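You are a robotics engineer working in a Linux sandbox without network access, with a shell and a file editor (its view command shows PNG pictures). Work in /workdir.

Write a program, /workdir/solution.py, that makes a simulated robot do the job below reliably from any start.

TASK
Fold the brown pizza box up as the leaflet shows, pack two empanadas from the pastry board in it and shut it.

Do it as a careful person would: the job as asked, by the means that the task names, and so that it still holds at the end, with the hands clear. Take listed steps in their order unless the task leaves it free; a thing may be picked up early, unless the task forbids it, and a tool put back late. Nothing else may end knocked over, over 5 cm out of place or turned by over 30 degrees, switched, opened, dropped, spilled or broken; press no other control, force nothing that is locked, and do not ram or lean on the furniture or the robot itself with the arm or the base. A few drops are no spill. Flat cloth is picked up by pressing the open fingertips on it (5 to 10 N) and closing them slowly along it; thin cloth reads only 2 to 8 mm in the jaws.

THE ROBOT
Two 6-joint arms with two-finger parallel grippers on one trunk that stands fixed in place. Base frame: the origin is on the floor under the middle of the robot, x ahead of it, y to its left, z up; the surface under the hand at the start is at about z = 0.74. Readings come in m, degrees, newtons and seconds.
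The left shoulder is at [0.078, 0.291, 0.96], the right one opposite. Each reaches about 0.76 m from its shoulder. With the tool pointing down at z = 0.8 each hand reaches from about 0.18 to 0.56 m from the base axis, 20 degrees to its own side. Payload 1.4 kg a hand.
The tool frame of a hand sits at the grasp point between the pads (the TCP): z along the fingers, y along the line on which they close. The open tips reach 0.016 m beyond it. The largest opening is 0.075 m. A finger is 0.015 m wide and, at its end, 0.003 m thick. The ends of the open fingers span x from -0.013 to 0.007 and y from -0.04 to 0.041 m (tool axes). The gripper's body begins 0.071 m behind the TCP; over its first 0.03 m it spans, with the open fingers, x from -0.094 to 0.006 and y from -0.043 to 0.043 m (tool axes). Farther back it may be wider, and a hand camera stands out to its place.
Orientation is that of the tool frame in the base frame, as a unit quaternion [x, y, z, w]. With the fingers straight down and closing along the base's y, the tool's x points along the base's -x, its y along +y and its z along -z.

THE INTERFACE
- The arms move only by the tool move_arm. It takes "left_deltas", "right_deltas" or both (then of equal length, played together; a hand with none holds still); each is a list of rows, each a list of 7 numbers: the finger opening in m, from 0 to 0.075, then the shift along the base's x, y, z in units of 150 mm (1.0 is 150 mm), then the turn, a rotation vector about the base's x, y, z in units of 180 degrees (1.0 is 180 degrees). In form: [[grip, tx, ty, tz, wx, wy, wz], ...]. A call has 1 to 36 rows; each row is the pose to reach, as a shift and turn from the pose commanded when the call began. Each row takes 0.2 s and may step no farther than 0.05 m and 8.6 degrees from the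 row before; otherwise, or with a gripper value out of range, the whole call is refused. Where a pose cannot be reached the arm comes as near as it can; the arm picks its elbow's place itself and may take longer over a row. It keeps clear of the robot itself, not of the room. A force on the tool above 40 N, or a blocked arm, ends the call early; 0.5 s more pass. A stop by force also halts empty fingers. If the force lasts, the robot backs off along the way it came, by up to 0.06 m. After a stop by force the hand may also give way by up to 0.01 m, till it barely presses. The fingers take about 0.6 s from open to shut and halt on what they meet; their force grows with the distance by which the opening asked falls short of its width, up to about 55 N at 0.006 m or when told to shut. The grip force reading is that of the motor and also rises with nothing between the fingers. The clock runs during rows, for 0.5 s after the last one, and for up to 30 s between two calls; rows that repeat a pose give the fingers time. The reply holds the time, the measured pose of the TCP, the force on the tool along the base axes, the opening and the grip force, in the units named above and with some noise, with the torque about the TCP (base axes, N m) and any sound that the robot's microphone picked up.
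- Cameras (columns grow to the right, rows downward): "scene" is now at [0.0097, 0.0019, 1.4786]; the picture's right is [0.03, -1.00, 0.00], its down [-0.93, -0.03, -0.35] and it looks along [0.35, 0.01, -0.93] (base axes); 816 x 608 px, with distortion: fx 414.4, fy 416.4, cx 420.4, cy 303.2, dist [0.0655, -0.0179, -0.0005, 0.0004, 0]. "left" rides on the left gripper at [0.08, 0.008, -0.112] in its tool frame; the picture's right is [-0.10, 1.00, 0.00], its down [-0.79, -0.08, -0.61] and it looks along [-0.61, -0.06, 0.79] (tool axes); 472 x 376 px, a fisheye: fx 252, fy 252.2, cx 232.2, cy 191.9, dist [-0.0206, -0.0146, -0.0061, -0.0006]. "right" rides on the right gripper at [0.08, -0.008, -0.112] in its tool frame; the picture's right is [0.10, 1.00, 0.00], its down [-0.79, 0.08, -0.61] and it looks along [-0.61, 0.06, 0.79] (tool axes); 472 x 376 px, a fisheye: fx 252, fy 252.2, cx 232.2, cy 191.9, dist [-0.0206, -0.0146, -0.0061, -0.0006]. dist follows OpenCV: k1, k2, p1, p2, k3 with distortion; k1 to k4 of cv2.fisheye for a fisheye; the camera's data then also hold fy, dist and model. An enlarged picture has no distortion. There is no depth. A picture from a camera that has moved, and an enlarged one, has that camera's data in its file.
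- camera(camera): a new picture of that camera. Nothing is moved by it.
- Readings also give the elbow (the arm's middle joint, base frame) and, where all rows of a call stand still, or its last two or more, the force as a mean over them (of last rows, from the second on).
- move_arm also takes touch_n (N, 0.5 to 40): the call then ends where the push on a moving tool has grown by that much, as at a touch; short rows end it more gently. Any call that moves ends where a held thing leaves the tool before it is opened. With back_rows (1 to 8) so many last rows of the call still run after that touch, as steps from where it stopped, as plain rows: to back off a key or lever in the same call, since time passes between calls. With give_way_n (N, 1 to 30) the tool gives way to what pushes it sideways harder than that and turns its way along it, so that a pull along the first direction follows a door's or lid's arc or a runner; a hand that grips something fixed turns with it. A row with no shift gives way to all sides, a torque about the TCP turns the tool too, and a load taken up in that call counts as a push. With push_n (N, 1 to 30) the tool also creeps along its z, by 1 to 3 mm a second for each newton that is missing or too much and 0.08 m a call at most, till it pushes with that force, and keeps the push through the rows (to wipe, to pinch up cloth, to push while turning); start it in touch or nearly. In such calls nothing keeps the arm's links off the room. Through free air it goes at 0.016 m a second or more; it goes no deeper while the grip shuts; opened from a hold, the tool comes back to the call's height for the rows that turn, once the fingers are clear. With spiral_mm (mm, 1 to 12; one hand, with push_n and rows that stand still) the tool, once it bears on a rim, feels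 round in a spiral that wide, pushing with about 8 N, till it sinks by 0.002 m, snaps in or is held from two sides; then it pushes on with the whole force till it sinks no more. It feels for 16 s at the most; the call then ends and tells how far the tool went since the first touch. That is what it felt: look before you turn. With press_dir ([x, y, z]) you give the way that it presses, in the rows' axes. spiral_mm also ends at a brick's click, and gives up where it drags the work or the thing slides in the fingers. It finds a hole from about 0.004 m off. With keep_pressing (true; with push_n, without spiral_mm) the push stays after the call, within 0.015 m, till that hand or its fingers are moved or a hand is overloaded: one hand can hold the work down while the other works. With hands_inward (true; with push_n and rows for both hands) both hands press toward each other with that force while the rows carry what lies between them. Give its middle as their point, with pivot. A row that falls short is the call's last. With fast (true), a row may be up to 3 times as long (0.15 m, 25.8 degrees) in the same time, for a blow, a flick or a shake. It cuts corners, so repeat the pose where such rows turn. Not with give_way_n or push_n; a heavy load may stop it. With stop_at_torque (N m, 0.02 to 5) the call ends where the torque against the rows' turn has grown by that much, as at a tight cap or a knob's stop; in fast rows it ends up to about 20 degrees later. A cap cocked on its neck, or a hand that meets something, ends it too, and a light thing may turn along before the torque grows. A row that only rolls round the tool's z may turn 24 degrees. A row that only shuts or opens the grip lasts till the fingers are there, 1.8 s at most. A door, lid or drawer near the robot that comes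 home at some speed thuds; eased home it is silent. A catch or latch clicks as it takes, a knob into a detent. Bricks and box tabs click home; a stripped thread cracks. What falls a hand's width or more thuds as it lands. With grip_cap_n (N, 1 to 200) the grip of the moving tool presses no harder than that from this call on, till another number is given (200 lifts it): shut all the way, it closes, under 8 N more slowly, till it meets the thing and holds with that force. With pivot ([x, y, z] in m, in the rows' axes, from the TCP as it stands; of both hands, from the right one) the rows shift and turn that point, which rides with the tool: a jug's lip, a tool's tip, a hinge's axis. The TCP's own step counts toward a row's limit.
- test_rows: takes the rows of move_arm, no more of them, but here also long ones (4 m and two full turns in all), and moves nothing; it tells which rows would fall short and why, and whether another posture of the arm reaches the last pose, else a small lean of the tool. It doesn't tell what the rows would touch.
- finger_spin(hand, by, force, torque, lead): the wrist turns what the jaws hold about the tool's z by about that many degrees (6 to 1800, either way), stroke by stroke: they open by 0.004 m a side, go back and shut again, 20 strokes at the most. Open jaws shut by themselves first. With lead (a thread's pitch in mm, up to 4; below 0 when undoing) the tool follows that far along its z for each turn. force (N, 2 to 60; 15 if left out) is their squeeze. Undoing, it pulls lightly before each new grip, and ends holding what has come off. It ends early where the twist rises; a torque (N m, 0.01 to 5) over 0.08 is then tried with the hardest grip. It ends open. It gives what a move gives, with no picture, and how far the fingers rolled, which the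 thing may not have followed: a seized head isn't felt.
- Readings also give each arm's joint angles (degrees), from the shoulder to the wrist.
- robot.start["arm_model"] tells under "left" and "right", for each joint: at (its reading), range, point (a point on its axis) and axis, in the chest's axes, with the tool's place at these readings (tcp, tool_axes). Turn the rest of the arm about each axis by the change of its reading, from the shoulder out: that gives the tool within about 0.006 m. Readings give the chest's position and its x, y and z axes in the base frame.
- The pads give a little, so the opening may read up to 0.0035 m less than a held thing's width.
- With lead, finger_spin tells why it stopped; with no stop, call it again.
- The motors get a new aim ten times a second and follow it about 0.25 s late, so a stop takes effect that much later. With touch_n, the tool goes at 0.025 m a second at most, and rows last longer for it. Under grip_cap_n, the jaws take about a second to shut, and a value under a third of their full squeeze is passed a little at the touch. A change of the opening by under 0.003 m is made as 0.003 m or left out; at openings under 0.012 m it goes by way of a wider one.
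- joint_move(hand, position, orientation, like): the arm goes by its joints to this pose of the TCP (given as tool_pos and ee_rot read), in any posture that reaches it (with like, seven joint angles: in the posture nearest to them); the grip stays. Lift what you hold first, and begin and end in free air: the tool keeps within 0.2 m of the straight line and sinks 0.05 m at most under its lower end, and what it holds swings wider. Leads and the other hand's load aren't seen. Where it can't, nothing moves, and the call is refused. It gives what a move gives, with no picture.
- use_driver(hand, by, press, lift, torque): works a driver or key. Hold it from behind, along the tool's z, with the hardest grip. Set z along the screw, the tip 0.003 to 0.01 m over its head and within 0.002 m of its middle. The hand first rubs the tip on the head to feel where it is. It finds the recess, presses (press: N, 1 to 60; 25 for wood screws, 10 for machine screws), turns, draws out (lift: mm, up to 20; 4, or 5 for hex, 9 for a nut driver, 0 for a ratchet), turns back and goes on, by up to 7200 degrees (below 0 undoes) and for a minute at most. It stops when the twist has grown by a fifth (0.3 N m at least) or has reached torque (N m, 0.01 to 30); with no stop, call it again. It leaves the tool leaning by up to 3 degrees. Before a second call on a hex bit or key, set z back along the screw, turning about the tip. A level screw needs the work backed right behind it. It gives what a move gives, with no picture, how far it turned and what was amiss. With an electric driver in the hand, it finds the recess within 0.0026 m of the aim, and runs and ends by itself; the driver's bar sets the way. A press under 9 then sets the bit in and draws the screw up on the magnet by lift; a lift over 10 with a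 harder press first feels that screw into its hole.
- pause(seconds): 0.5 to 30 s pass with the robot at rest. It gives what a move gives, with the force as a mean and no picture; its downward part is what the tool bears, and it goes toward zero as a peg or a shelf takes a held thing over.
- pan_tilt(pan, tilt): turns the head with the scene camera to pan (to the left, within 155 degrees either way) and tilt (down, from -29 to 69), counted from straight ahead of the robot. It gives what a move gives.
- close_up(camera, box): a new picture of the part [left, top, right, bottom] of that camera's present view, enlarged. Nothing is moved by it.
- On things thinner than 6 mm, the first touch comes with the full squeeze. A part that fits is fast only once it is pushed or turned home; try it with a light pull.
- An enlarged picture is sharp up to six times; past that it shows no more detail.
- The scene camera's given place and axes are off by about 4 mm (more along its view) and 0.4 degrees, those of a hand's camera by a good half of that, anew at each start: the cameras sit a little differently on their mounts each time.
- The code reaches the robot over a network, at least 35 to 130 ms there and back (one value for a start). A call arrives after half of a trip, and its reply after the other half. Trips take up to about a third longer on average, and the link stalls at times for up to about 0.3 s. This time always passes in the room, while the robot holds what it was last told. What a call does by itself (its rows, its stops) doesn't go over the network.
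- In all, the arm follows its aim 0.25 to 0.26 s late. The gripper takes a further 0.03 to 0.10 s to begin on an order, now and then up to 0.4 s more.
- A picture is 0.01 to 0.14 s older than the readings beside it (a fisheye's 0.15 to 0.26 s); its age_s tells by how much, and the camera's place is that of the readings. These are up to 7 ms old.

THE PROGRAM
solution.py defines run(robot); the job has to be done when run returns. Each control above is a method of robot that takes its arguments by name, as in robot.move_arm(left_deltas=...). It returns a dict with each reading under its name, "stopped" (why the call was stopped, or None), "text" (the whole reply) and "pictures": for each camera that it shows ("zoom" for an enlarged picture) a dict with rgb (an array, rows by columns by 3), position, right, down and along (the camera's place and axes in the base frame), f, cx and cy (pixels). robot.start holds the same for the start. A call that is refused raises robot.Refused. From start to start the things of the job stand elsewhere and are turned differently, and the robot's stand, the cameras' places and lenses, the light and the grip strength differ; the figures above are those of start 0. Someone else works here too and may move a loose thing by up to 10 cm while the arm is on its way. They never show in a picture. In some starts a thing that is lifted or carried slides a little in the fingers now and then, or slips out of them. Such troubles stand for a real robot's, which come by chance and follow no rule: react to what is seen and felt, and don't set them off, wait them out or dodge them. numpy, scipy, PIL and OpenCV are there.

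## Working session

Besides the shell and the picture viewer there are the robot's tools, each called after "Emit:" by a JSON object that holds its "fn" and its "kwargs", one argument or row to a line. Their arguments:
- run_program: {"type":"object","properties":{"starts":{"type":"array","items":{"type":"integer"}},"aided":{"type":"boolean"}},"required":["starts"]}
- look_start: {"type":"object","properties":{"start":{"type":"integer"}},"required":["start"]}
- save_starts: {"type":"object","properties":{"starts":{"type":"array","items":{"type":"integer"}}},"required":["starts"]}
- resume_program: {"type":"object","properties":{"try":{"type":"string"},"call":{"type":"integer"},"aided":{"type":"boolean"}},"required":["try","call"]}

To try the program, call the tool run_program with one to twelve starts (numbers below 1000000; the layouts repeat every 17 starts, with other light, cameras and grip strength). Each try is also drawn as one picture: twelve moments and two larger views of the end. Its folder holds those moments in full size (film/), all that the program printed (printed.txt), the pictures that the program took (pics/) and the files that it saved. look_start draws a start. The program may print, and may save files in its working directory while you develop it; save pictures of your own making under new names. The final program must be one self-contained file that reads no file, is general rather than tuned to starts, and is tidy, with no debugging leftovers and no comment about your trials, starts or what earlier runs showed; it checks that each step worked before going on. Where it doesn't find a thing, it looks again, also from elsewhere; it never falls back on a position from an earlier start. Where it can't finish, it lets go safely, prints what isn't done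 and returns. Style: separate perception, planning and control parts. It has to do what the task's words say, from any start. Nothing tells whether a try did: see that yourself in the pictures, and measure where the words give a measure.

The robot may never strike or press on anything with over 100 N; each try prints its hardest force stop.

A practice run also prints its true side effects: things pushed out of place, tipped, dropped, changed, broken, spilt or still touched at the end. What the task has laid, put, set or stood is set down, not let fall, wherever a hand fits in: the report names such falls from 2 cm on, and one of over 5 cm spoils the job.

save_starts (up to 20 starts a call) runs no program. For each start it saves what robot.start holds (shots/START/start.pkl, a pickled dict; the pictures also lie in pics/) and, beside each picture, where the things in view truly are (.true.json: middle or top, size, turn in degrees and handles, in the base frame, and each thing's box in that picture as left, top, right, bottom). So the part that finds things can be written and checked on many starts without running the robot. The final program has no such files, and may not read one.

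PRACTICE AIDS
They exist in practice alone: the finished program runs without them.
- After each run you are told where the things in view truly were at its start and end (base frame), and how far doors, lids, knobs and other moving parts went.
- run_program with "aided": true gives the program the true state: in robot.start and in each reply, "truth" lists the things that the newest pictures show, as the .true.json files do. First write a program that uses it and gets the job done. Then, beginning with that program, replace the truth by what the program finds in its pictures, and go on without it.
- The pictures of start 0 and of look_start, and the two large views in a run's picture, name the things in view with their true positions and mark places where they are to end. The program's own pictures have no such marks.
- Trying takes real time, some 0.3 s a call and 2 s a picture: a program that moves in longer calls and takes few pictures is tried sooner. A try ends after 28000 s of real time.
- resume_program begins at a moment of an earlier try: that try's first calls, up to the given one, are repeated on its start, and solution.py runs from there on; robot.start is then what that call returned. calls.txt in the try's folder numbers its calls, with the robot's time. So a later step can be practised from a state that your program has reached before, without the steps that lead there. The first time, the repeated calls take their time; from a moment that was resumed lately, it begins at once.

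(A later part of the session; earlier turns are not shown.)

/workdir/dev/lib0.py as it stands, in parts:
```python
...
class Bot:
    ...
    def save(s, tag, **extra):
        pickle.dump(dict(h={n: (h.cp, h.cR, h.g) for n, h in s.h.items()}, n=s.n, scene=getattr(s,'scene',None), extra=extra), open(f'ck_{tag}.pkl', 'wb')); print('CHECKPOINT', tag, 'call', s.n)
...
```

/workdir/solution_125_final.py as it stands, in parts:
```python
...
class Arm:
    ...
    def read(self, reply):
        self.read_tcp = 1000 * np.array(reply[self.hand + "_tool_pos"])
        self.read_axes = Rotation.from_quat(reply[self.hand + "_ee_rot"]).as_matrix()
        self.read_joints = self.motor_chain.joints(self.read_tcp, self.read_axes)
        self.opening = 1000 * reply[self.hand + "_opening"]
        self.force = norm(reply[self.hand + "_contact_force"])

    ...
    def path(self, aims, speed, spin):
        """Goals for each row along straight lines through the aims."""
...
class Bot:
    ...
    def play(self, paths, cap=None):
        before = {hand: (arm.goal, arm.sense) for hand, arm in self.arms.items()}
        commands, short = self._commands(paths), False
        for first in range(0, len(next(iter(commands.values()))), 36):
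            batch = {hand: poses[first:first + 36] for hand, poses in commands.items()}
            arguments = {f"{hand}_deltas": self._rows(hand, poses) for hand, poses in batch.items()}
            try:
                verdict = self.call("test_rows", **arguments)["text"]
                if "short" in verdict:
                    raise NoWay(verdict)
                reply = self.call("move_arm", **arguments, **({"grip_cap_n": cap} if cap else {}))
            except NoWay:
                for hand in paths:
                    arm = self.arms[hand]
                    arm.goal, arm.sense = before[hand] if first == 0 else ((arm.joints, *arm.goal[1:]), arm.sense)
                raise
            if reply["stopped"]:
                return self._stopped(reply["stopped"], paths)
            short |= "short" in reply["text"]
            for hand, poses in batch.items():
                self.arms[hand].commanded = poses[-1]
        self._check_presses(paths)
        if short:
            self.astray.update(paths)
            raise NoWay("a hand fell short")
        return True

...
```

```bash
cd /workdir && cat > /tmp/sh.py <<'E'
import sys,glob,os
from PIL import Image, ImageDraw
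import numpy as np
run,kind,lo,hi,cols,W=sys.argv[1],sys.argv[2],int(sys.argv[3]),int(sys.argv[4]),int(sys.argv[5]),int(sys.argv[6])
fs=sorted((f for k in kind.split(',') for f in glob.glob(f'/workdir/runs/{run}/pics/*_{k}.png') if lo<=int(os.path.basename(f).split('_')[0])<=hi),key=lambda f:int(os.path.basename(f).split('_')[0]))
H=int(W*0.78); S=Image.new('RGB',(W*cols,H*((len(fs)+cols-1)//cols)))
for i,f in enumerate(fs):
    a=np.array(Image.open(f).convert('RGB')).astype(float); g=min(2.5,max(1,235/np.percentile(a,99))); a=(255*np.clip(a*g/255,0,1)**0.85).astype('u1')
    im=Image.fromarray(a); k=min(W/im.width,H/im.height); im=im.resize((int(im.width*k),int(im.height*k)),Image.LANCZOS)
    ImageDraw.Draw(im).text((3,3),os.path.basename(f),fill='yellow'); S.paste(im,(i%cols*W,i//cols*H))
S.save('/workdir/pics/s.png'); print(len(fs),S.size)
E
python3 /tmp/sh.py 125_start180 zoom 650 970 4 400
```

```text
17 (1600, 1560)
```

View /workdir/pics/s.png

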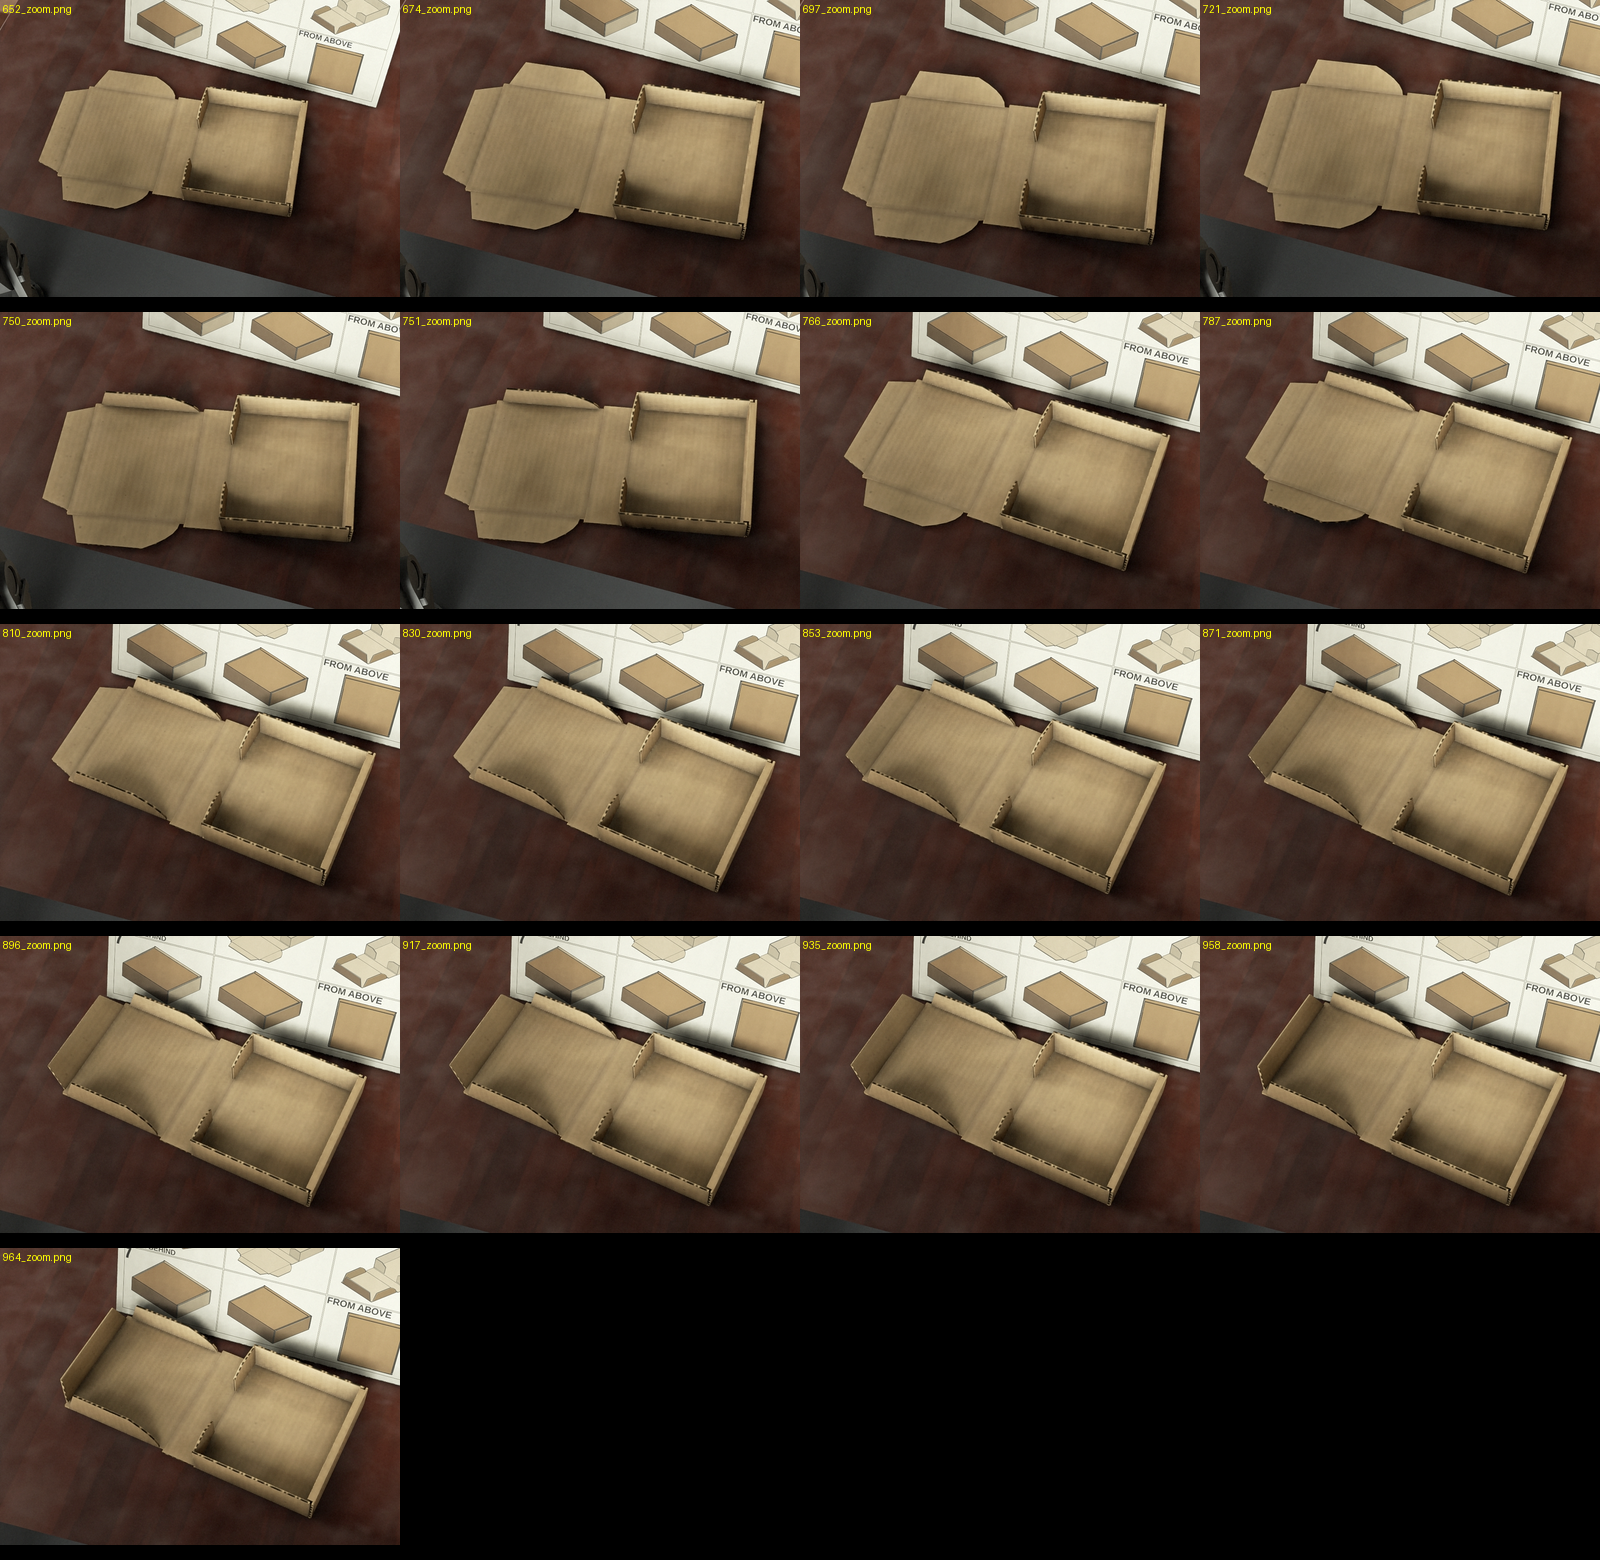

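```bash
cd /workdir && python3 /tmp/sh.py 125_start180 left 810 970 4 400; sed -n 795,965p runs/125_start180/calls.txt | awk '{printf "%s:%s ",$1,$4} END{print ""}' | sed 's/move_arm/m/g;s/test_rows/t/g'
```

```text
9 (1600, 936)
795:t 796:m 797:t 798:m 799:t 800:m 801:t 802:m 803:close_up 804:t 805:m 806:camera 807:t 808:m 809:t 810:m 811:t 812:m 813:t 814:m 815:t 816:m 817:t 818:m 819:t 820:m 821:close_up 822:t 823:m 824:camera 825:t 826:m 827:t 828:m 829:t 830:m 831:t 832:m 833:t 834:m 835:t 836:m 837:t 838:m 839:t 840:m 841:pause 842:t 843:m 844:t 845:m 846:close_up 847:t 848:m 849:camera 850:t 851:m 852:t 853:m 854:t 855:m 856:t 857:m 858:t 859:m 860:t 861:m 862:t 863:m 864:t 865:m 866:close_up 867:t 868:m 869:camera 870:t 871:m 872:t 873:m 874:t 875:m 876:t 877:m 878:t 879:m 880:t 881:m 882:t 883:m 884:close_up 885:t 886:m 887:camera 888:t 889:m 890:t 891:m 892:t 893:m 894:t 895:m 896:t 897:m 898:t 899:m 900:t 901:m 902:t 903:m 904:t 905:m 906:close_up 907:t 908:m 909:camera 910:t 911:m 912:close_up 913:camera 914:t 915:m 916:camera 917:t 918:m 919:close_up 920:camera 921:t 922:m 923:camera 924:t 925:m 926:close_up 927:camera 928:t 929:m 930:camera 931:t 932:m 933:t 934:m 935:close_up 936:camera 937:t 938:m 939:camera 940:t 941:m 942:close_up 943:camera 944:t 945:m 946:camera 947:t 948:m 949:close_up 950:camera 951:t 952:m 953:camera 954:t 955:m 956:close_up 957:camera 958:t 959:m 960:camera 961:t 962:m 963:close_up 964:camera 965:t 
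```

View /workdir/pics/s.png

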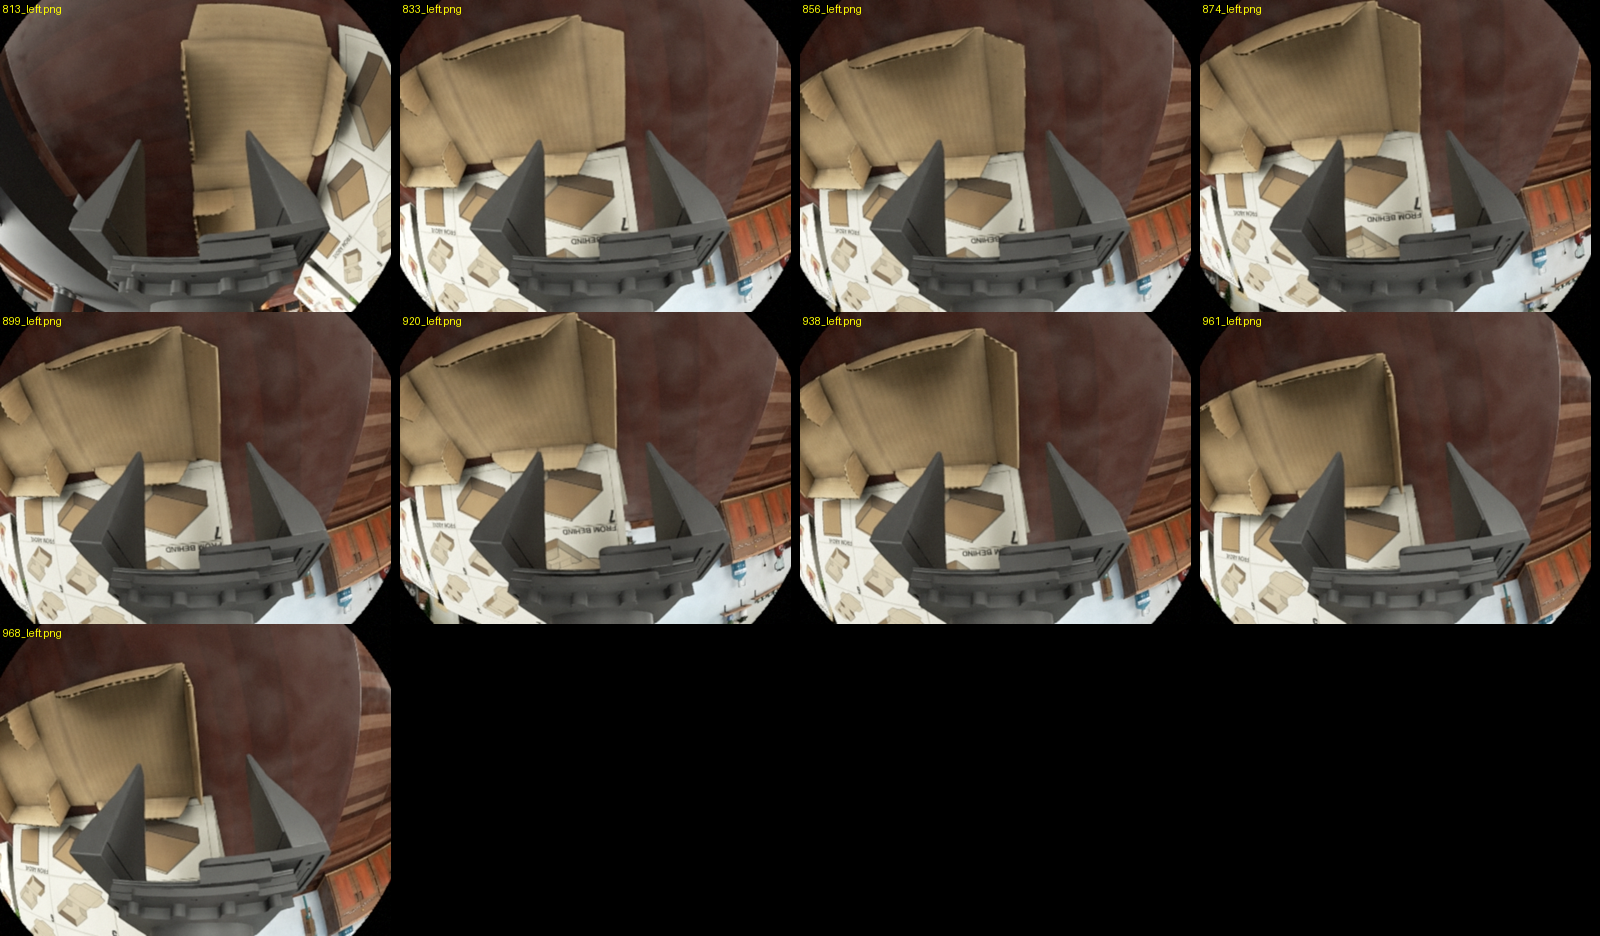

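```bash
cd /workdir && sed -n 60,235p src/b_perception.py
```

```text
    return cv2.remap(image, pixels.astype(np.float32), None, cv2.INTER_LINEAR, borderMode=mode,
                     borderValue=border or 0)


def disc(radius):
    return cv2.getStructuringElement(cv2.MORPH_ELLIPSE, (2 * int(radius) + 1,) * 2)


def convex(mask):
    return cv2.fillConvexPoly(mask.copy(), cv2.convexHull(cv2.findNonZero(mask)), 1) if mask.any() else mask


class TopView:
    """A view cast onto a level plane: columns run along x and rows along y, `cell` mm apart."""

    def __init__(self, view, height, low, high, cell):
        self.camera, self.height, self.low, self.cell = view.origin, height, np.array(low, float), cell
        x, y = np.meshgrid(*(np.arange(a, b, cell) for a, b in zip(low, high)))
        self.xy = np.stack([x, y], -1)
        pixels = view.project(np.dstack([x, y, np.full_like(x, height, float)]))
        self.rgb = sample(view.rgb, pixels)
        self.seen = sample(view.hidden.astype(np.float32), pixels, border=1) < 0.01

    def cast(self, points):
        """Where the points appear on the plane."""
        rays = points - self.camera
        return self.camera[:2] + rays[:, :2] * (self.height - self.camera[2]) / rays[:, 2:]

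    def cover(self, solids):
        """The cells that the convex hulls of these point sets cover as seen from the camera."""
        mask = np.zeros(self.seen.shape, np.uint8)
        for solid in solids:
            cells = (self.cast(solid) - self.low) / self.cell
            cv2.fillConvexPoly(mask, cv2.convexHull(np.round(cells * 8).astype(np.int32)), 1, shift=3)
        return mask

    def shadow(self, box):
        return self.cover(box.corners().values())


def log_colours(rgb, blur=1.0):
    return np.log(cv2.GaussianBlur(rgb.astype(np.float32), (0, 0), blur) + 5).transpose(2, 0, 1)


def tan(rgb):
    """Highest for brown card, lower for grey and white things, lowest for red ones."""
    red, green, blue = log_colours(rgb)
    return (green - blue) - 0.6 * (red - green)


def card_votes(colour, card, seen):
    """+1 where a pixel is about as tan as the card, -1 where it is not, 0 where nothing is seen."""
    return np.float32(np.clip((colour - card + 0.14) / 0.07, -1, 1) * seen)


WORKSPACE = (100, -650), (900, 700)


def search_box(view, box, yaws, within=np.inf):
    """The place, `within` that far of the box's, where its outline best matches card-coloured cells."""
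    top = TopView(view, box.origin[2] + CARD, *WORKSPACE, cell=4)
    colour, too_far = tan(top.rgb), np.linalg.norm(top.xy - box.origin[:2], axis=2) > within
    votes = card_votes(colour, view.card_tan or np.percentile(colour[top.seen], 93), top.seen)
    reach, best = 340, (-np.inf, box)
    patch = TopView(view, top.height, box.origin[:2] - reach, box.origin[:2] + reach + 1, top.cell)
    for yaw in yaws:
        inside = patch.shadow(box.placed(*box.origin[:2], yaw))
        template = 2.0 * inside - cv2.dilate(inside, disc(4))
        match = cv2.filter2D(votes, -1, template.astype(np.float32), borderType=cv2.BORDER_CONSTANT)
        _, score, _, (column, row) = cv2.minMaxLoc(match, np.uint8(~too_far))
        if score > best[0]:
            best = (score, box.placed(*top.xy[row, column], yaw))
    return best[1]


class BoxMatch:
    """Scores states of the box in one view by the card they cover and the cut edges they explain."""

    def __init__(self, view, box):
        self.view = view
        self.pixel = norm(box.origin - view.origin) / view.focal[0]
        self.line = max(1, int(round(2 / self.pixel)))
        colour, seen = tan(view.rgb), view.hidden == 0
        inside = seen & (cv2.erode(self.draw(box), disc(4)) > 0)
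        self.card_tan = view.card_tan or (np.median(colour[inside]) if inside.sum() > 200
                                          else np.percentile(colour, 93))
        self.votes = card_votes(colour, self.card_tan, seen)
        light = log_colours(view.rgb, 0.6)[1]
        slope = np.hypot(cv2.Sobel(light, -1, 1, 0), cv2.Sobel(light, -1, 0, 1)) / (8 * self.pixel)
        self.edges = (cv2.GaussianBlur(np.minimum(slope / 0.15, 1), (0, 0), 0.7 / self.pixel) - 0.3) * seen
        self.edges = self.edges.astype(np.float32)

    def draw(self, box):
        """1 where the box shows a face, 3 where it shows a free edge."""
        image = np.zeros(self.view.hidden.shape, np.uint8)
        corners, frames = box.corners(), box.frames()
        depth = {name: norm(c.mean(0) - self.view.origin) - 1.5 * c[:, 2].mean() for name, c in corners.items()}
        for name in sorted(corners, key=depth.get, reverse=True):
            rim = corners[name]
            if self.view.fisheye:
                rim = (rim[:, None] + (np.roll(rim, -1, 0) - rim)[:, None] * np.arange(4)[:, None] / 4).reshape(-1, 3)
            across = frames[name][0][:, 2] * CARD / 2
            pixels = np.round(self.view.project([rim, rim + across, rim - across]) * 8).astype(np.int32)
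            cv2.fillConvexPoly(image, cv2.convexHull(pixels[1:].reshape(-1, 2)), 1, shift=3)
            if name.split()[-1] in ("side", "ear", "wing", "flap") or name == "inner wall":
                free = np.roll(pixels[0], -(4 if self.view.fisheye else 1), 0)
                cv2.polylines(image, [free[:len(free) - 3 * self.view.fisheye]], False, 3, self.line, shift=3)
        return image

    def score(self, box):
        """In square millimetres of matching picture."""
        total, image = 0, self.draw(box)
        for values, mask in ((self.votes, image), (self.edges, image & 2)):
            total += cv2.mean(values, mask)[0] * cv2.countNonZero(mask)
        return total * self.pixel ** 2

    def agreement(self, box):
        """The share of the box's seen pixels that look like card, and the share of it that is seen."""
        covered = self.votes[self.draw(box) > 0]
        seen = np.count_nonzero(covered)
        return (covered > 0).sum() / max(seen, 1), seen / max(len(covered), 1)


def fit_box(matches, box, ranges=None):
    """Adjusts the box's place, and the creases in `ranges` within their (least, most), to the views."""
    ranges = ranges or {}
    names = list(ranges)
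    start = np.r_[box.place, [np.clip(box.angles[name], *ranges[name]) for name in names]]
    low, high = np.array([(-np.inf, np.inf)] * 3 + [ranges[name] for name in names], float).T
    spread = np.r_[10, 10, 5, (high - low)[3:] / 4]

    def state(x):
        return box.placed(*x[:3]).folded(dict(zip(names, x[3:])))

    def score(x):
        return sum(match.score(state(x)) for match in matches) - 5 * (((x - start) / spread) ** 2).sum()

    def climb(x, value, moves):
        for move in moves:
            for sign in (1, -1):
                while True:
                    trial = np.clip(x + sign * move, low, high)
                    gain = score(trial) - value
                    if gain <= 0:
                        break
                    x, value = trial, value + gain
        return x, value

    units = np.diag(np.r_[1, 1, 0.4, np.full(len(names), 2.0)])
    swings = [units[2] + np.radians(0.4) * 100 * np.r_[box.axes[:2, 0], np.zeros(len(start) - 2)]]
    swings += [units[3 + i] - units[3 + names.index(PANELS[name].parent)]
               for i, name in enumerate(names) if PANELS[name].parent in names]
    moves = np.vstack([units, swings])
    x, value = start, score(start)
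    for scale in (4, 2, 1, 1, 0.5, 0.25):
        x, value = climb(x, value, scale * moves)
        for i in range(3, len(x)) if scale in (4, 2) else ():
            for angle in np.arange(low[i], high[i], 5):
                trial = np.where(np.arange(len(x)) == i, angle, x)
                x, value = max((x, value), (trial, score(trial)), key=lambda pair: pair[1])
    return state(x)


def outline_samples(box, nearest, step):
    """Points on the flat blank's edge, with their outward normals, that have the table beside them."""
    points, normals = [], []
    for run in OUTLINE:
        for a, b in zip(np.array(run[:-1]), np.array(run[1:])):
            length = norm(b - a)
            along = (b - a) / length
            for d in np.arange(2 + step / 2, length - 2, step) if length > 7 else ():
                for sign in (1, -1):
                    points.append([*(a + d * along) * [sign, 1], CARD])
                    normals.append([sign * along[1], -along[0], 0])
    points, normals = box.point(points), np.array(normals) @ box.axes.T
    beside_table = points[:, 0] + 10 * normals[:, 0] > nearest
```

```bash
cd /workdir && grep -n "def note_view" -A22 dev/hooks.py; grep -n "def note_look" -A14 dev/hooks.py; grep -h "LOOK.*flap" runs/123_start16[5-9]/log.txt | cut -c1-170 | head -40
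```

```text
128:def note_view(eyes, tag, view, box, watch=None, guess=None):
129-    if DEV["views"]:
130-        v = copy.copy(view)
131-        v.rgb, v.hidden = cv2.imencode('.png', view.rgb, [cv2.IMWRITE_PNG_COMPRESSION, 1])[1], (np.packbits(view.hidden), view.hidden.shape)
132-        _os.makedirs("views", exist_ok=True)
133-        _dump(dict(tag=tag, view=v, box=box, watch=watch, guess=guess, truth=dict(_S["truth"]), fresh=dict(_S.get("fresh", {})), tbox=_S["tbox"],
134-                   things=_S["things"], n=_S["n"]), f"views/{_S['n']:03d}.pkl")
135-
136-
137-def note_tuck(stroke):
138-    job = _S.get("job")
139-    if job and DEV["views"]:
140-        note_view(job.eyes, "tuck", job.eyes.hand("right"), stroke.box.folded({"back wall": 90, "lid": 66}), {}, {})
141-
142-
143-def note_food(found):
144-    true = [(np.round(1000 * np.array(t["centre"])), round(t["yaw"] % 180)) for t in _S["things"] if t["name"] == "empanada"]
145-    note("empanadas", [(e.middle, e.foot, round(e.yaw)) for e in found], "TRUE", true)
146-
147-
148-Setback.__init__ = lambda self, *a: _S.update(last=str(a)) or Exception.__init__(self, *a)
149-Stroke.__repr__ = lambda self: f"{type(self).__name__}({self.hand}, {self.camera:.0f}, {self.lean})"
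150-_relocate = Job.relocate
118:def note_look(job, tag, box, watch):
119-    fresh = _S.get("fresh", {})
120-    errors = " ".join(f"{_SHORT[k]}:{box.angles[k]:.0f}/{fresh[k]:.0f}" + "!" * int(abs(box.angles[k] - fresh[k]) > 5) if k in fresh else f"{_SHORT[k]}:{box.angles[k]:.0f}/?"
121-                      for k in (watch or {}))
122-    note(tag.upper(), box.place, errors, "" if _S["tbox"] is None else f"err{box.place - _S['tbox'][:3]}")
123-    if DEV["truth"] and (tag == "look" or watch):
124-        box.angles.update({k: v for k, v in _S["truth"].items() if k in (watch or {})})
125-        box._frames = None
126-
127-
128-def note_view(eyes, tag, view, box, watch=None, guess=None):
129-    if DEV["views"]:
130-        v = copy.copy(view)
131-        v.rgb, v.hidden = cv2.imencode('.png', view.rgb, [cv2.IMWRITE_PNG_COMPRESSION, 1])[1], (np.packbits(view.hidden), view.hidden.shape)
132-        _os.makedirs("views", exist_ok=True)
```

```bash
cd /workdir && grep -n "class RaiseLid" -A48 src/e_strokes.py; ls runs/125_start178/pics | grep png | sort -n | tail -42 | tr '\n' ' '
```

```text
582:class RaiseLid(Stroke):
583-    """Takes the lid by a wing and swings it up and back again, which creases the back wall."""
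584-
585-    def __init__(self, *stance, side):
586-        super().__init__(*stance)
587-        self.sign, self.touches = SIDES[side], (side + " wing",)
588-
589-    def on_wing(self, angle, opening, rows=0, pull=0, up=22):
590-        c, s = cos_sin(angle)
591-        force = np.array([0, pull * c - 0.7 * s, pull * s + 0.7 * c]) * (pull > 0)
592-        return self.at((self.sign * LID_U, HALF_V + 146 * c - up * s, 146 * s + up * c - 6.5), opening,
593-                       force=force, rows=rows, folds={"back wall": min(angle, 90)} if angle else None)
594-
595-    def keys(self):
596-        return [self.on_wing(0, 36, up=88), self.on_wing(0, 36, up=20),
597-                *(self.on_wing(angle, 10) for angle in (30, 54, 75, 96)), self.on_wing(54, 36, up=70)]
598-
599-    def run(self, bot):
600-        self.go(bot, self.on_wing(0, 36, up=20))
601-        held = self.go(bot, self.on_wing(0, SHUT, 8), cap=7)
602-        for angles in ((6, 14, 24, 34), (46, 58, 70), (80, 90, 96)):
603-            held = held and self.go(bot, *(self.on_wing(angle, SHUT, 2, 1) for angle in angles))
604-        if held:
605-            self.go(bot, *(self.on_wing(angle, SHUT, 2, pull)
606-                           for angle, pull in ((88, 1), (76, 0.5), (64, 0), (54, 0))))
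607-        aim = bot.arms[self.hand].aim
608-        self.go(bot, Aim(aim.tcp, aim.axes, 36, rows=6), cap=NO_CAP)
609-        self.rise(bot, 80)
610-
611-
612-class SetWing(RaiseLid):
613-    """Pinches a wing of the raised lid with leaning fingers, which leaves it bent that way."""
614-
615-    def keys(self):
616-        aim = replace(self.on_wing(self.box.angles["back wall"] + 0.7 * self.box.angles["lid"], 40), box=None)
617-        return [replace(aim, tcp=aim.tcp + 70 * Z), aim]
618-
619-    def run(self, bot):
620-        above, aim = self.keys()
621-        self.go(bot, aim, speed=80)
622-        self.go(bot, replace(aim, opening=SHUT, rows=10), cap=7)
623-        self.go(bot, replace(aim, rows=6), above, cap=NO_CAP)
624-
625-
626-class Carrying(Stroke):
627-    """Holds an empanada by its long sides. The lean is toward the camera's side, and to the left of that."""
628-
629-    CARRY = 62      # just over the walls, so that a slip is only a short fall
630-
925_zoom.png 926_scene.png 929_right.png 940_zoom.png 941_scene.png 944_left.png 963_zoom.png 966_left.png 981_zoom.png 985_left.png 1010_zoom.png 1013_left.png 1028_zoom.png 1031_left.png 1053_zoom.png 1056_left.png 1077_zoom.png 1080_left.png 1102_zoom.png 1105_right.png 1110_left.png 1133_zoom.png 1134_zoom.png 1135_scene.png 1136_zoom.png 1137_scene.png 1138_zoom.png 1139_scene.png 1140_zoom.png 1141_scene.png 1142_zoom.png 1143_scene.png 1144_zoom.png 1145_scene.png 1146_zoom.png 1147_scene.png 1148_zoom.png 1149_scene.png 1150_zoom.png 1151_scene.png 1152_zoom.png 1153_scene.png 
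```

```bash
cd /workdir && python3 /tmp/sh.py 125_start178 zoom,left,right 1077 1138 3 530; tail -48 runs/125_start178/calls.txt | awk '{printf "%s:%s:%s ",$1,$2,$4} END{print ""}' | sed 's/move_arm/m/g;s/test_rows/t/g'; ls runs/125_start178/film;  grep -A12 "crease the back wall" runs/123_start165/log.txt | cut -c1-220 | head -30; grep -n "_SHORT =" -A3 dev/hooks.py
```

```text
9 (1590, 1239)
1052:1316.3:t 1053:1318.4:m 1054:1318.5:t 1055:1323.3:m 1056:1323.3:camera 1057:1323.4:t 1058:1325.0:m 1059:1325.0:t 1060:1327.2:m 1061:1327.2:t 1062:1329.4:m 1063:1329.4:t 1064:1331.2:m 1065:1331.2:t 1066:1333.0:m 1067:1333.0:t 1068:1335.2:m 1069:1335.2:t 1070:1337.2:m 1071:1337.2:t 1072:1338.8:m 1073:1338.8:t 1074:1343.2:m 1075:1343.2:t 1076:1345.8:m 1077:1345.8:t 1078:1350.2:m 1079:1350.2:close_up 1080:1350.7:close_up 1081:1350.8:camera 1082:1364.9:close_up 1083:1365.3:camera 1084:1365.6:close_up 1085:1365.8:camera 1086:1379.7:close_up 1087:1380.1:camera 1088:1380.4:close_up 1089:1380.5:camera 1090:1394.0:close_up 1091:1394.4:camera 1092:1394.8:close_up 1093:1394.9:camera 1094:1408.9:close_up 1095:1409.3:camera 1096:1409.6:close_up 1097:1409.7:camera 1098:1424.1:close_up 1099:1424.5:camera 
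00_0s.png
01_79s.png
02_127s.png
03_258s.png
04_496s.png
05_658s.png
06_754s.png
07_1046s.png
08_1351s.png
09_1394s.png
10_1409s.png
11_1425s.png
789 1025s STEP crease the back wall box [385.2  93.5   1.9] FBE=88 FFE=88 FS=90 FW=93 FL=53 W=90 IW=100 NBE=88 NFE=88 NS=90 NW=92 WT=96 TRUE FBE=88 FFE=90 FS=90 FW=92 FL=49 W=89 IW=97 NBE=86 NFE=90 NS=89 NW=92 WT=82 |385
789 1025s strokes (RaiseLid(left, 90, [1.5 0. ]), Hold(right, 215, [  0. -35.]))
792 1030s GLANCE RIGHT [385.4  95.8   1.7]  err[ 0.4  2.8 -0.3]
794 1032s    Hold r tip [ 18.6 -14.9   4. ] goal [ 18 -15   3] F [  0   0 -15] R20 o0  |385,93,2
797 1036s GLANCE LEFT [382.9  96.5   1.7]  err[-2.1  3.5 -0.3]
799 1038s    RaiseLid l tip [-76.2 220.3  14.4] goal [-77 223  14] F [0 0 0] R3 o36  |385,93,2
801 1041s    RaiseLid l tip [-76.  220.9  15.6] goal [-77 222  15] F [0 0 0] R1 o2 NW=91 |385,93,2
803 1043s    RaiseLid l tip [-75.6 183.3  89.9] goal [-77 185  93] F [0 0 1] R7 o3 BW=30 L=6 NW=90 |385,93,2
805 1045s    RaiseLid l tip [-74.8 104.4 134.9] goal [-77 106 138] F [0 0 1] R8 o3 BW=66 NBE=87 NW=89 |385,93,2
807 1047s    RaiseLid l tip [-74.1  49.2 137. ] goal [-77  39 136] F [ 0 -1  1] R9 o3 BW=90 FBE=90 FL=36 L=1 NBE=90 |385,93,2
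809 1049s    RaiseLid l tip [-75.8 143.2 124. ] goal [-77 145 125] F [0 0 0] R6 o3 BW=51 FL=38 L=3 NBE=87 NW=90 |385,93,2
811 1051s    RaiseLid l tip [-75.5 144.9 125.5] goal [-77 145 125] F [0 0 0] R3 o36 BW=34 |385,93,2
813 1053s    RaiseLid l tip [-78.1 146.6 202.9] goal [-77 145 205] F [0 0 0] R4 o36  |385,93,2
12:_SHORT = {"near side": "NS", "far side": "FS", "near front ear": "NFE", "far front ear": "FFE", "near back ear": "NBE", "far back ear": "FBE",
13-          "near wing": "NW", "far wing": "FW", "flap": "FL", "front wall": "W", "wall top": "WT", "inner wall": "IW", "back wall": "BW", "lid": "L"}
14-
15-
```

View /workdir/pics/s.png

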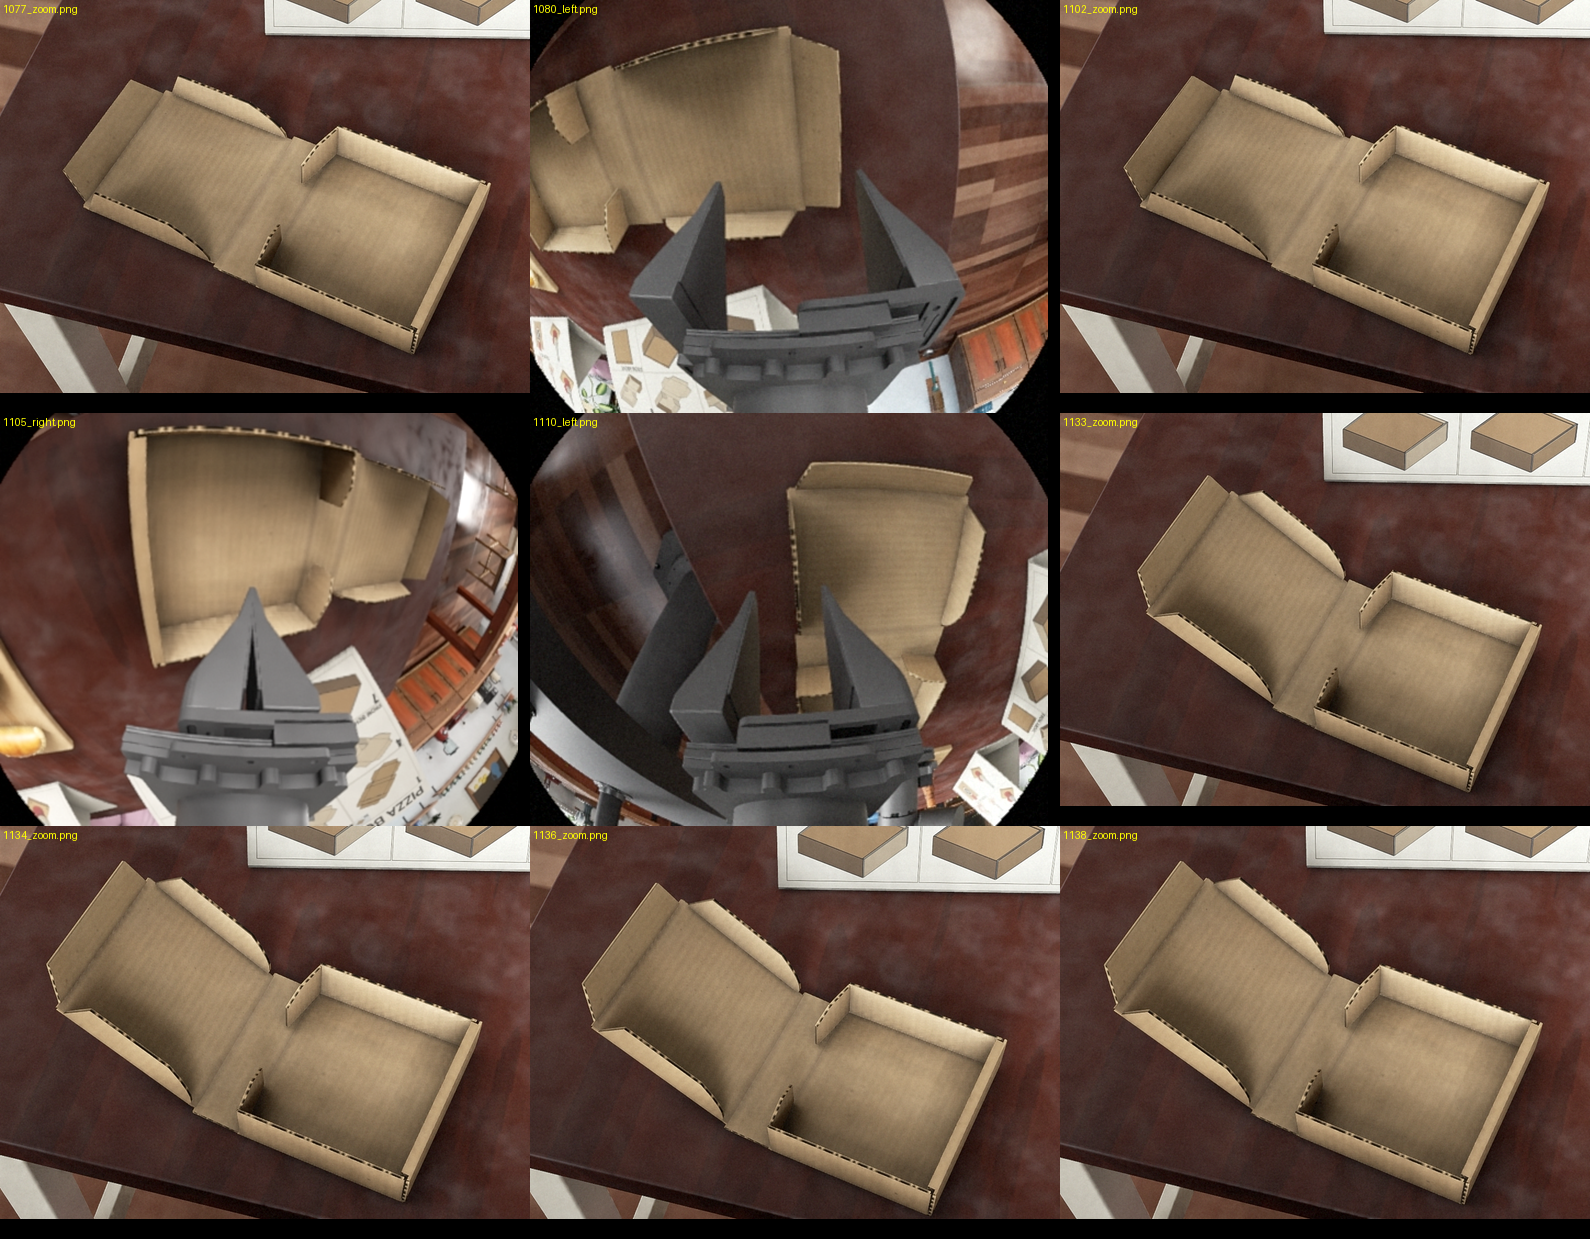

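```bash
cd /workdir && cat > dev/ears.py <<'E'
import glob,re,sys
rows=[]
for p in sorted(glob.glob('/workdir/runs/1[012]*_start*/log.txt')+glob.glob('/workdir/runs/09*_start*/log.txt')):
    L=open(p).read().split('\n')
    for i,l in enumerate(L):
        if 'STEP crease the back' in l and 'TRUE' in l:
            m,t=l.split('TRUE'); g=lambda s,k:int((re.findall(rf'\b{k}=(-?\d+)',s) or [-1])[0])
            seq=[x for x in L[i+1:i+16] if 'RaiseLid l' in x]
            Ls=[g(x,'L') for x in seq]; B=[g(x,'BW') for x in seq]
            meas={k:[re.findall(rf'{k}:(-?\d+)/(-?\d+|\?)',x)[0] for x in L[:i] if 'LOOK' in x and k+':' in x][-1:] for k in ('NBE','FBE')}
            rows.append((min(g(t,'NBE'),g(t,'FBE')),p.split('/')[3],g(t,'NBE'),g(t,'FBE'),meas['NBE'],meas['FBE'],[b for b in B if b>=0],[b for b in Ls if b>=0])); break
rows.sort()
print(len(rows))
for r in rows[:22]: print(*r)
import collections; print(sorted(collections.Counter(r[0] for r in rows).items()))
E
python3 dev/ears.py; grep -n "class EarFold" -A52 src/e_strokes.py; grep -n "^PANELS" -B22 -A24 src/a_base.py | sed -n 1,60p
```

```text
86
81 121_start160 88 81 [('90', '89')] [('82', '82')] [29, 68, 91, 51, 35] [6, 3, 1, 5]
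82 105_start133 89 82 [('92', '90')] [('84', '83')] [29, 64, 91, 51, 34] [5, 5]
84 098_start74 89 84 [('90', '90')] [('85', '85')] [27, 65, 91, 51, 34] [6, 4, 6]
84 103_start103 84 88 [('88', '84')] [('90', '88')] [30, 68, 91, 52, 34] [5, 2, 5]
84 105_start123 88 84 [('88', '88')] [('86', '85')] [30, 68, 91, 50, 35] [6, 4, 5]
85 098_start78 88 85 [('91', '89')] [('86', '86')] [30, 67, 91, 51, 34] [6, 4, 5]
85 101_start90 88 85 [('90', '89')] [('86', '86')] [1, 28, 68, 91, 49, 34] [6, 2, 6]
85 105_start132 85 87 [('88', '86')] [('88', '88')] [30, 68, 91, 50, 34] [5, 4, 4]
85 110_start141 88 85 [('90', '89')] [('86', '86')] [28, 62, 91, 49, 34] [6, 6, 7]
85 110_start149 89 85 [('92', '90')] [('87', '86')] [65, 91, 52, 35] [6, 6, 4]
85 121_start156 85 88 [('86', '86')] [('90', '89')] [30, 68, 91, 51, 35] [5, 3, 3]
85 123_start168 88 85 [('91', '89')] [('86', '86')] [66, 91, 51, 35] [5, 3, 5]
85 123_start171 88 85 [('92', '89')] [('88', '86')] [32, 70, 91, 51, 35] [5, 2, 6]
86 096_start61 86 88 [('90', '87')] [('89', '88')] [29, 68, 91, 50, 34] [6, 3, 6]
86 096_start64 86 86 [('90', '87')] [('87', '87')] [30, 68, 91, 50, 34] [6, 3, 6]
86 098_start70 88 86 [('91', '89')] [('87', '86')] [30, 68, 91, 52, 35] [5, 2, 4]
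86 098_start73 86 88 [('88', '86')] [('90', '89')] [64, 91, 52, 34] [6, 4]
86 098_start76 89 86 [('92', '90')] [('87', '87')] [29, 66, 91, 50, 34] [5, 3, 6]
86 098_start79 89 86 [('92', '89')] [('87', '86')] [68, 91, 34] [5, 4, 4]
86 098_start84 86 88 [('88', '86')] [('88', '89')] [29, 66, 91, 50, 34] [5, 4, 6]
86 101_start95 86 88 [('88', '86')] [('89', '89')] [28, 66, 91, 50, 35] [8, 5, 2, 6]
86 101_start98 89 86 [('92', '90')] [('88', '86')] [30, 68, 91, 50, 35] [6, 4, 1, 5]
[(81, 1), (82, 1), (84, 3), (85, 8), (86, 27), (87, 15), (88, 28), (89, 3)]
394:class EarFold(Stroke):
395-    """The shut fingers swing an ear in, low at its foot, and on till it nearly lies along its side.
396-
397-    The hand turns along with the ear, by at most `swivel` to either side of its bearing.
398-    """
399-
400-    def __init__(self, *stance, side, end, swivel):
401-        super().__init__(*stance)
402-        self.side, self.ear, self.swivel = side + " side", f"{side} {end} ear", swivel
403-        self.signs = np.array([SIDES[side], 1 if end == "back" else -1])
404-        self.first = min(self.box.angles[self.ear] - 18, 50)
405-
406-    def behind(self, angle, z=11, scoop=14, rows=2):
407-        c, s = cos_sin(angle)
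408-        along, onward = self.signs * (-s, c), self.signs * (-c, -s)
409-        place = self.signs * (HALF_U, SIDE_V) + (PANELS[self.ear].length - 13) * along - 4 * onward
410-        camera = self.camera + np.clip(self.signs.prod() * (angle - 90), -self.swivel, self.swivel)
411-        return Stroke(self.hand, self.box, camera, self.lean, 0).at(
412-            (*place, z), force=(*onward * (angle > max(0, self.first)), 0), rows=rows, tilt=-scoop * onward,
413-            folds={self.ear: max(angle, self.first + 18) + 4, self.side: 88})
414-
415-    def keys(self):
416-        return [self.behind(self.first, 85, 0, 0), *map(self.behind, (self.first, 20, 55, 90, 130, 168)),
417-                self.behind(65, 85, 0, 0)]
418-
419-    def run(self, bot):
420-        self.go(bot, self.behind(self.first, rows=0))
421-        bot.settle(self.hand, 1)
422-        self.go(bot, *map(self.behind, np.linspace(self.first, 90, 7)[1:]))
423-        self.go(bot, *map(self.behind, np.linspace(90, 168, 5)[1:]))
424-        self.go(bot, *map(self.behind, (145, 120, 95, 75)), self.behind(65, 85, 0, 0))
425-
426-
427-class Straighten(FlapStroke):
428-    """Pushes a side that has sagged back upright."""
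429-
430-    def __init__(self, *stance, **details):
431-        super().__init__(*stance, **details)
432-        self.touches = ()
433-
434-    def keys(self):
435-        upright = {self.panel: 92}
436-        return [self.across(34, 80), self.across(30, 32), self.across(4, 32, (-3, 0), folds=upright)]
437-
438-    def run(self, bot):
439-        self.go(bot, self.across(30, 32), self.across(4.5, 32, rows=3), self.across(1.5, 32, (-3, 0), rows=3))
440-        self.go(bot, self.across(5.5, 32, rows=3), self.across(18, 34, rows=3), self.across(18, 85))
441-
442-
443-class FrontWall(Stroke):
444-    """Rolls the front wall up and the inner wall over it, and presses its tabs into their slots."""
445-
446-    touches = ("front wall", "wall top", "inner wall")
111-        "floor": Panel(None, strip(-HALF_V, HALF_U, HALF_V, HALF_U)),
112-        "front wall": Panel("floor", strip(-HALF_V, 83, -119.7, 83)),
113-        "wall top": Panel("front wall", strip(-119.7, 79, -126.3, 78.6)),
114-        "inner wall": Panel("wall top", strip(-126.3, 78.6, -168.6, 75.9)),
115-        "back wall": Panel("floor", strip(HALF_V, 82.5, 119.6, 82.5)),
116-        "lid": Panel("back wall", strip(119.6, LID_U, 262.5, LID_U)),
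117-        "flap": Panel("lid", strip(262.5, 72.3, 296.3, 60.4)),
118-    }
119-    for name, sign in SIDES.items():
120-        for part, parent, corners in (
121-            ("side", "floor", [(HALF_U, -SIDE_V), (HALF_U, SIDE_V), (124.7, SIDE_V), (124.7, -SIDE_V)]),
122-            ("front ear", name + " side",
123-             [(84.3, -SIDE_V), (122.4, -SIDE_V), (122.4, -109.5), (112.6, -129.2), (84.3, -129.2)]),
124-            ("back ear", name + " side",
125-             [(84.3, SIDE_V), (122.4, SIDE_V), (122.4, 103.4), (112.6, 123.2), (84.3, 123.2)]),
126-            ("wing", "lid", [(LID_U, 125.5), (LID_U, 254.8), (112, 241.5), (112, 164.2), (105.5, 149.8),
127-                             (98.5, 139.3), (91.3, 131.3), (84.5, 127.3)]),
128-        ):
129-            panels[f"{name} {part}"] = Panel(parent, [(sign * u, v) for u, v in corners])
130-    return panels
131-
132-
133:PANELS = _panels()
134-
135-# One half of the flat blank's outer edge, in runs without a slit.
136-OUTLINE = (
137-    [(0, -167.6), (27.1, -167.6), (29.2, -170.6), (60.4, -170.6), (62.3, -167.6), (75.9, -167.6), (79, -119.7)],
138-    [(84.3, -120), (84.3, -129.2), (112.6, -129.2), (122.4, -109.5), (122.4, -73.6), (124.7, -73.6),
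139-     (124.7, 73.6), (122.4, 73.6), (122.4, 103.4), (112.6, 123.2), (84.3, 123.2)],
140-    [(84.5, 127.3), (91.3, 131.3), (98.5, 139.3), (105.5, 149.8), (112, 164.2), (112, 241.5), (77.3, 254.8),
141-     (77.3, 262.5), (72.3, 262.5), (60.4, 296.3), (0, 296.3)],
142-)
143-
144-
145-class Box:
146-    """Where the box lies, and how far each crease is folded (0 flat, 90 square)."""
147-
148-    def __init__(self, origin, yaw, angles=None):
149-        self.origin = np.array(origin, float)
150-        self.yaw = float(yaw)
151-        self.axes = turn(Z, yaw)
152-        self.angles = {**dict.fromkeys(PANELS, 0.0), **(angles or {})}
153-        self._frames = None
154-
155-    def placed(self, x, y, yaw):
156-        return Box((x, y, self.origin[2]), yaw, self.angles)
157-
```

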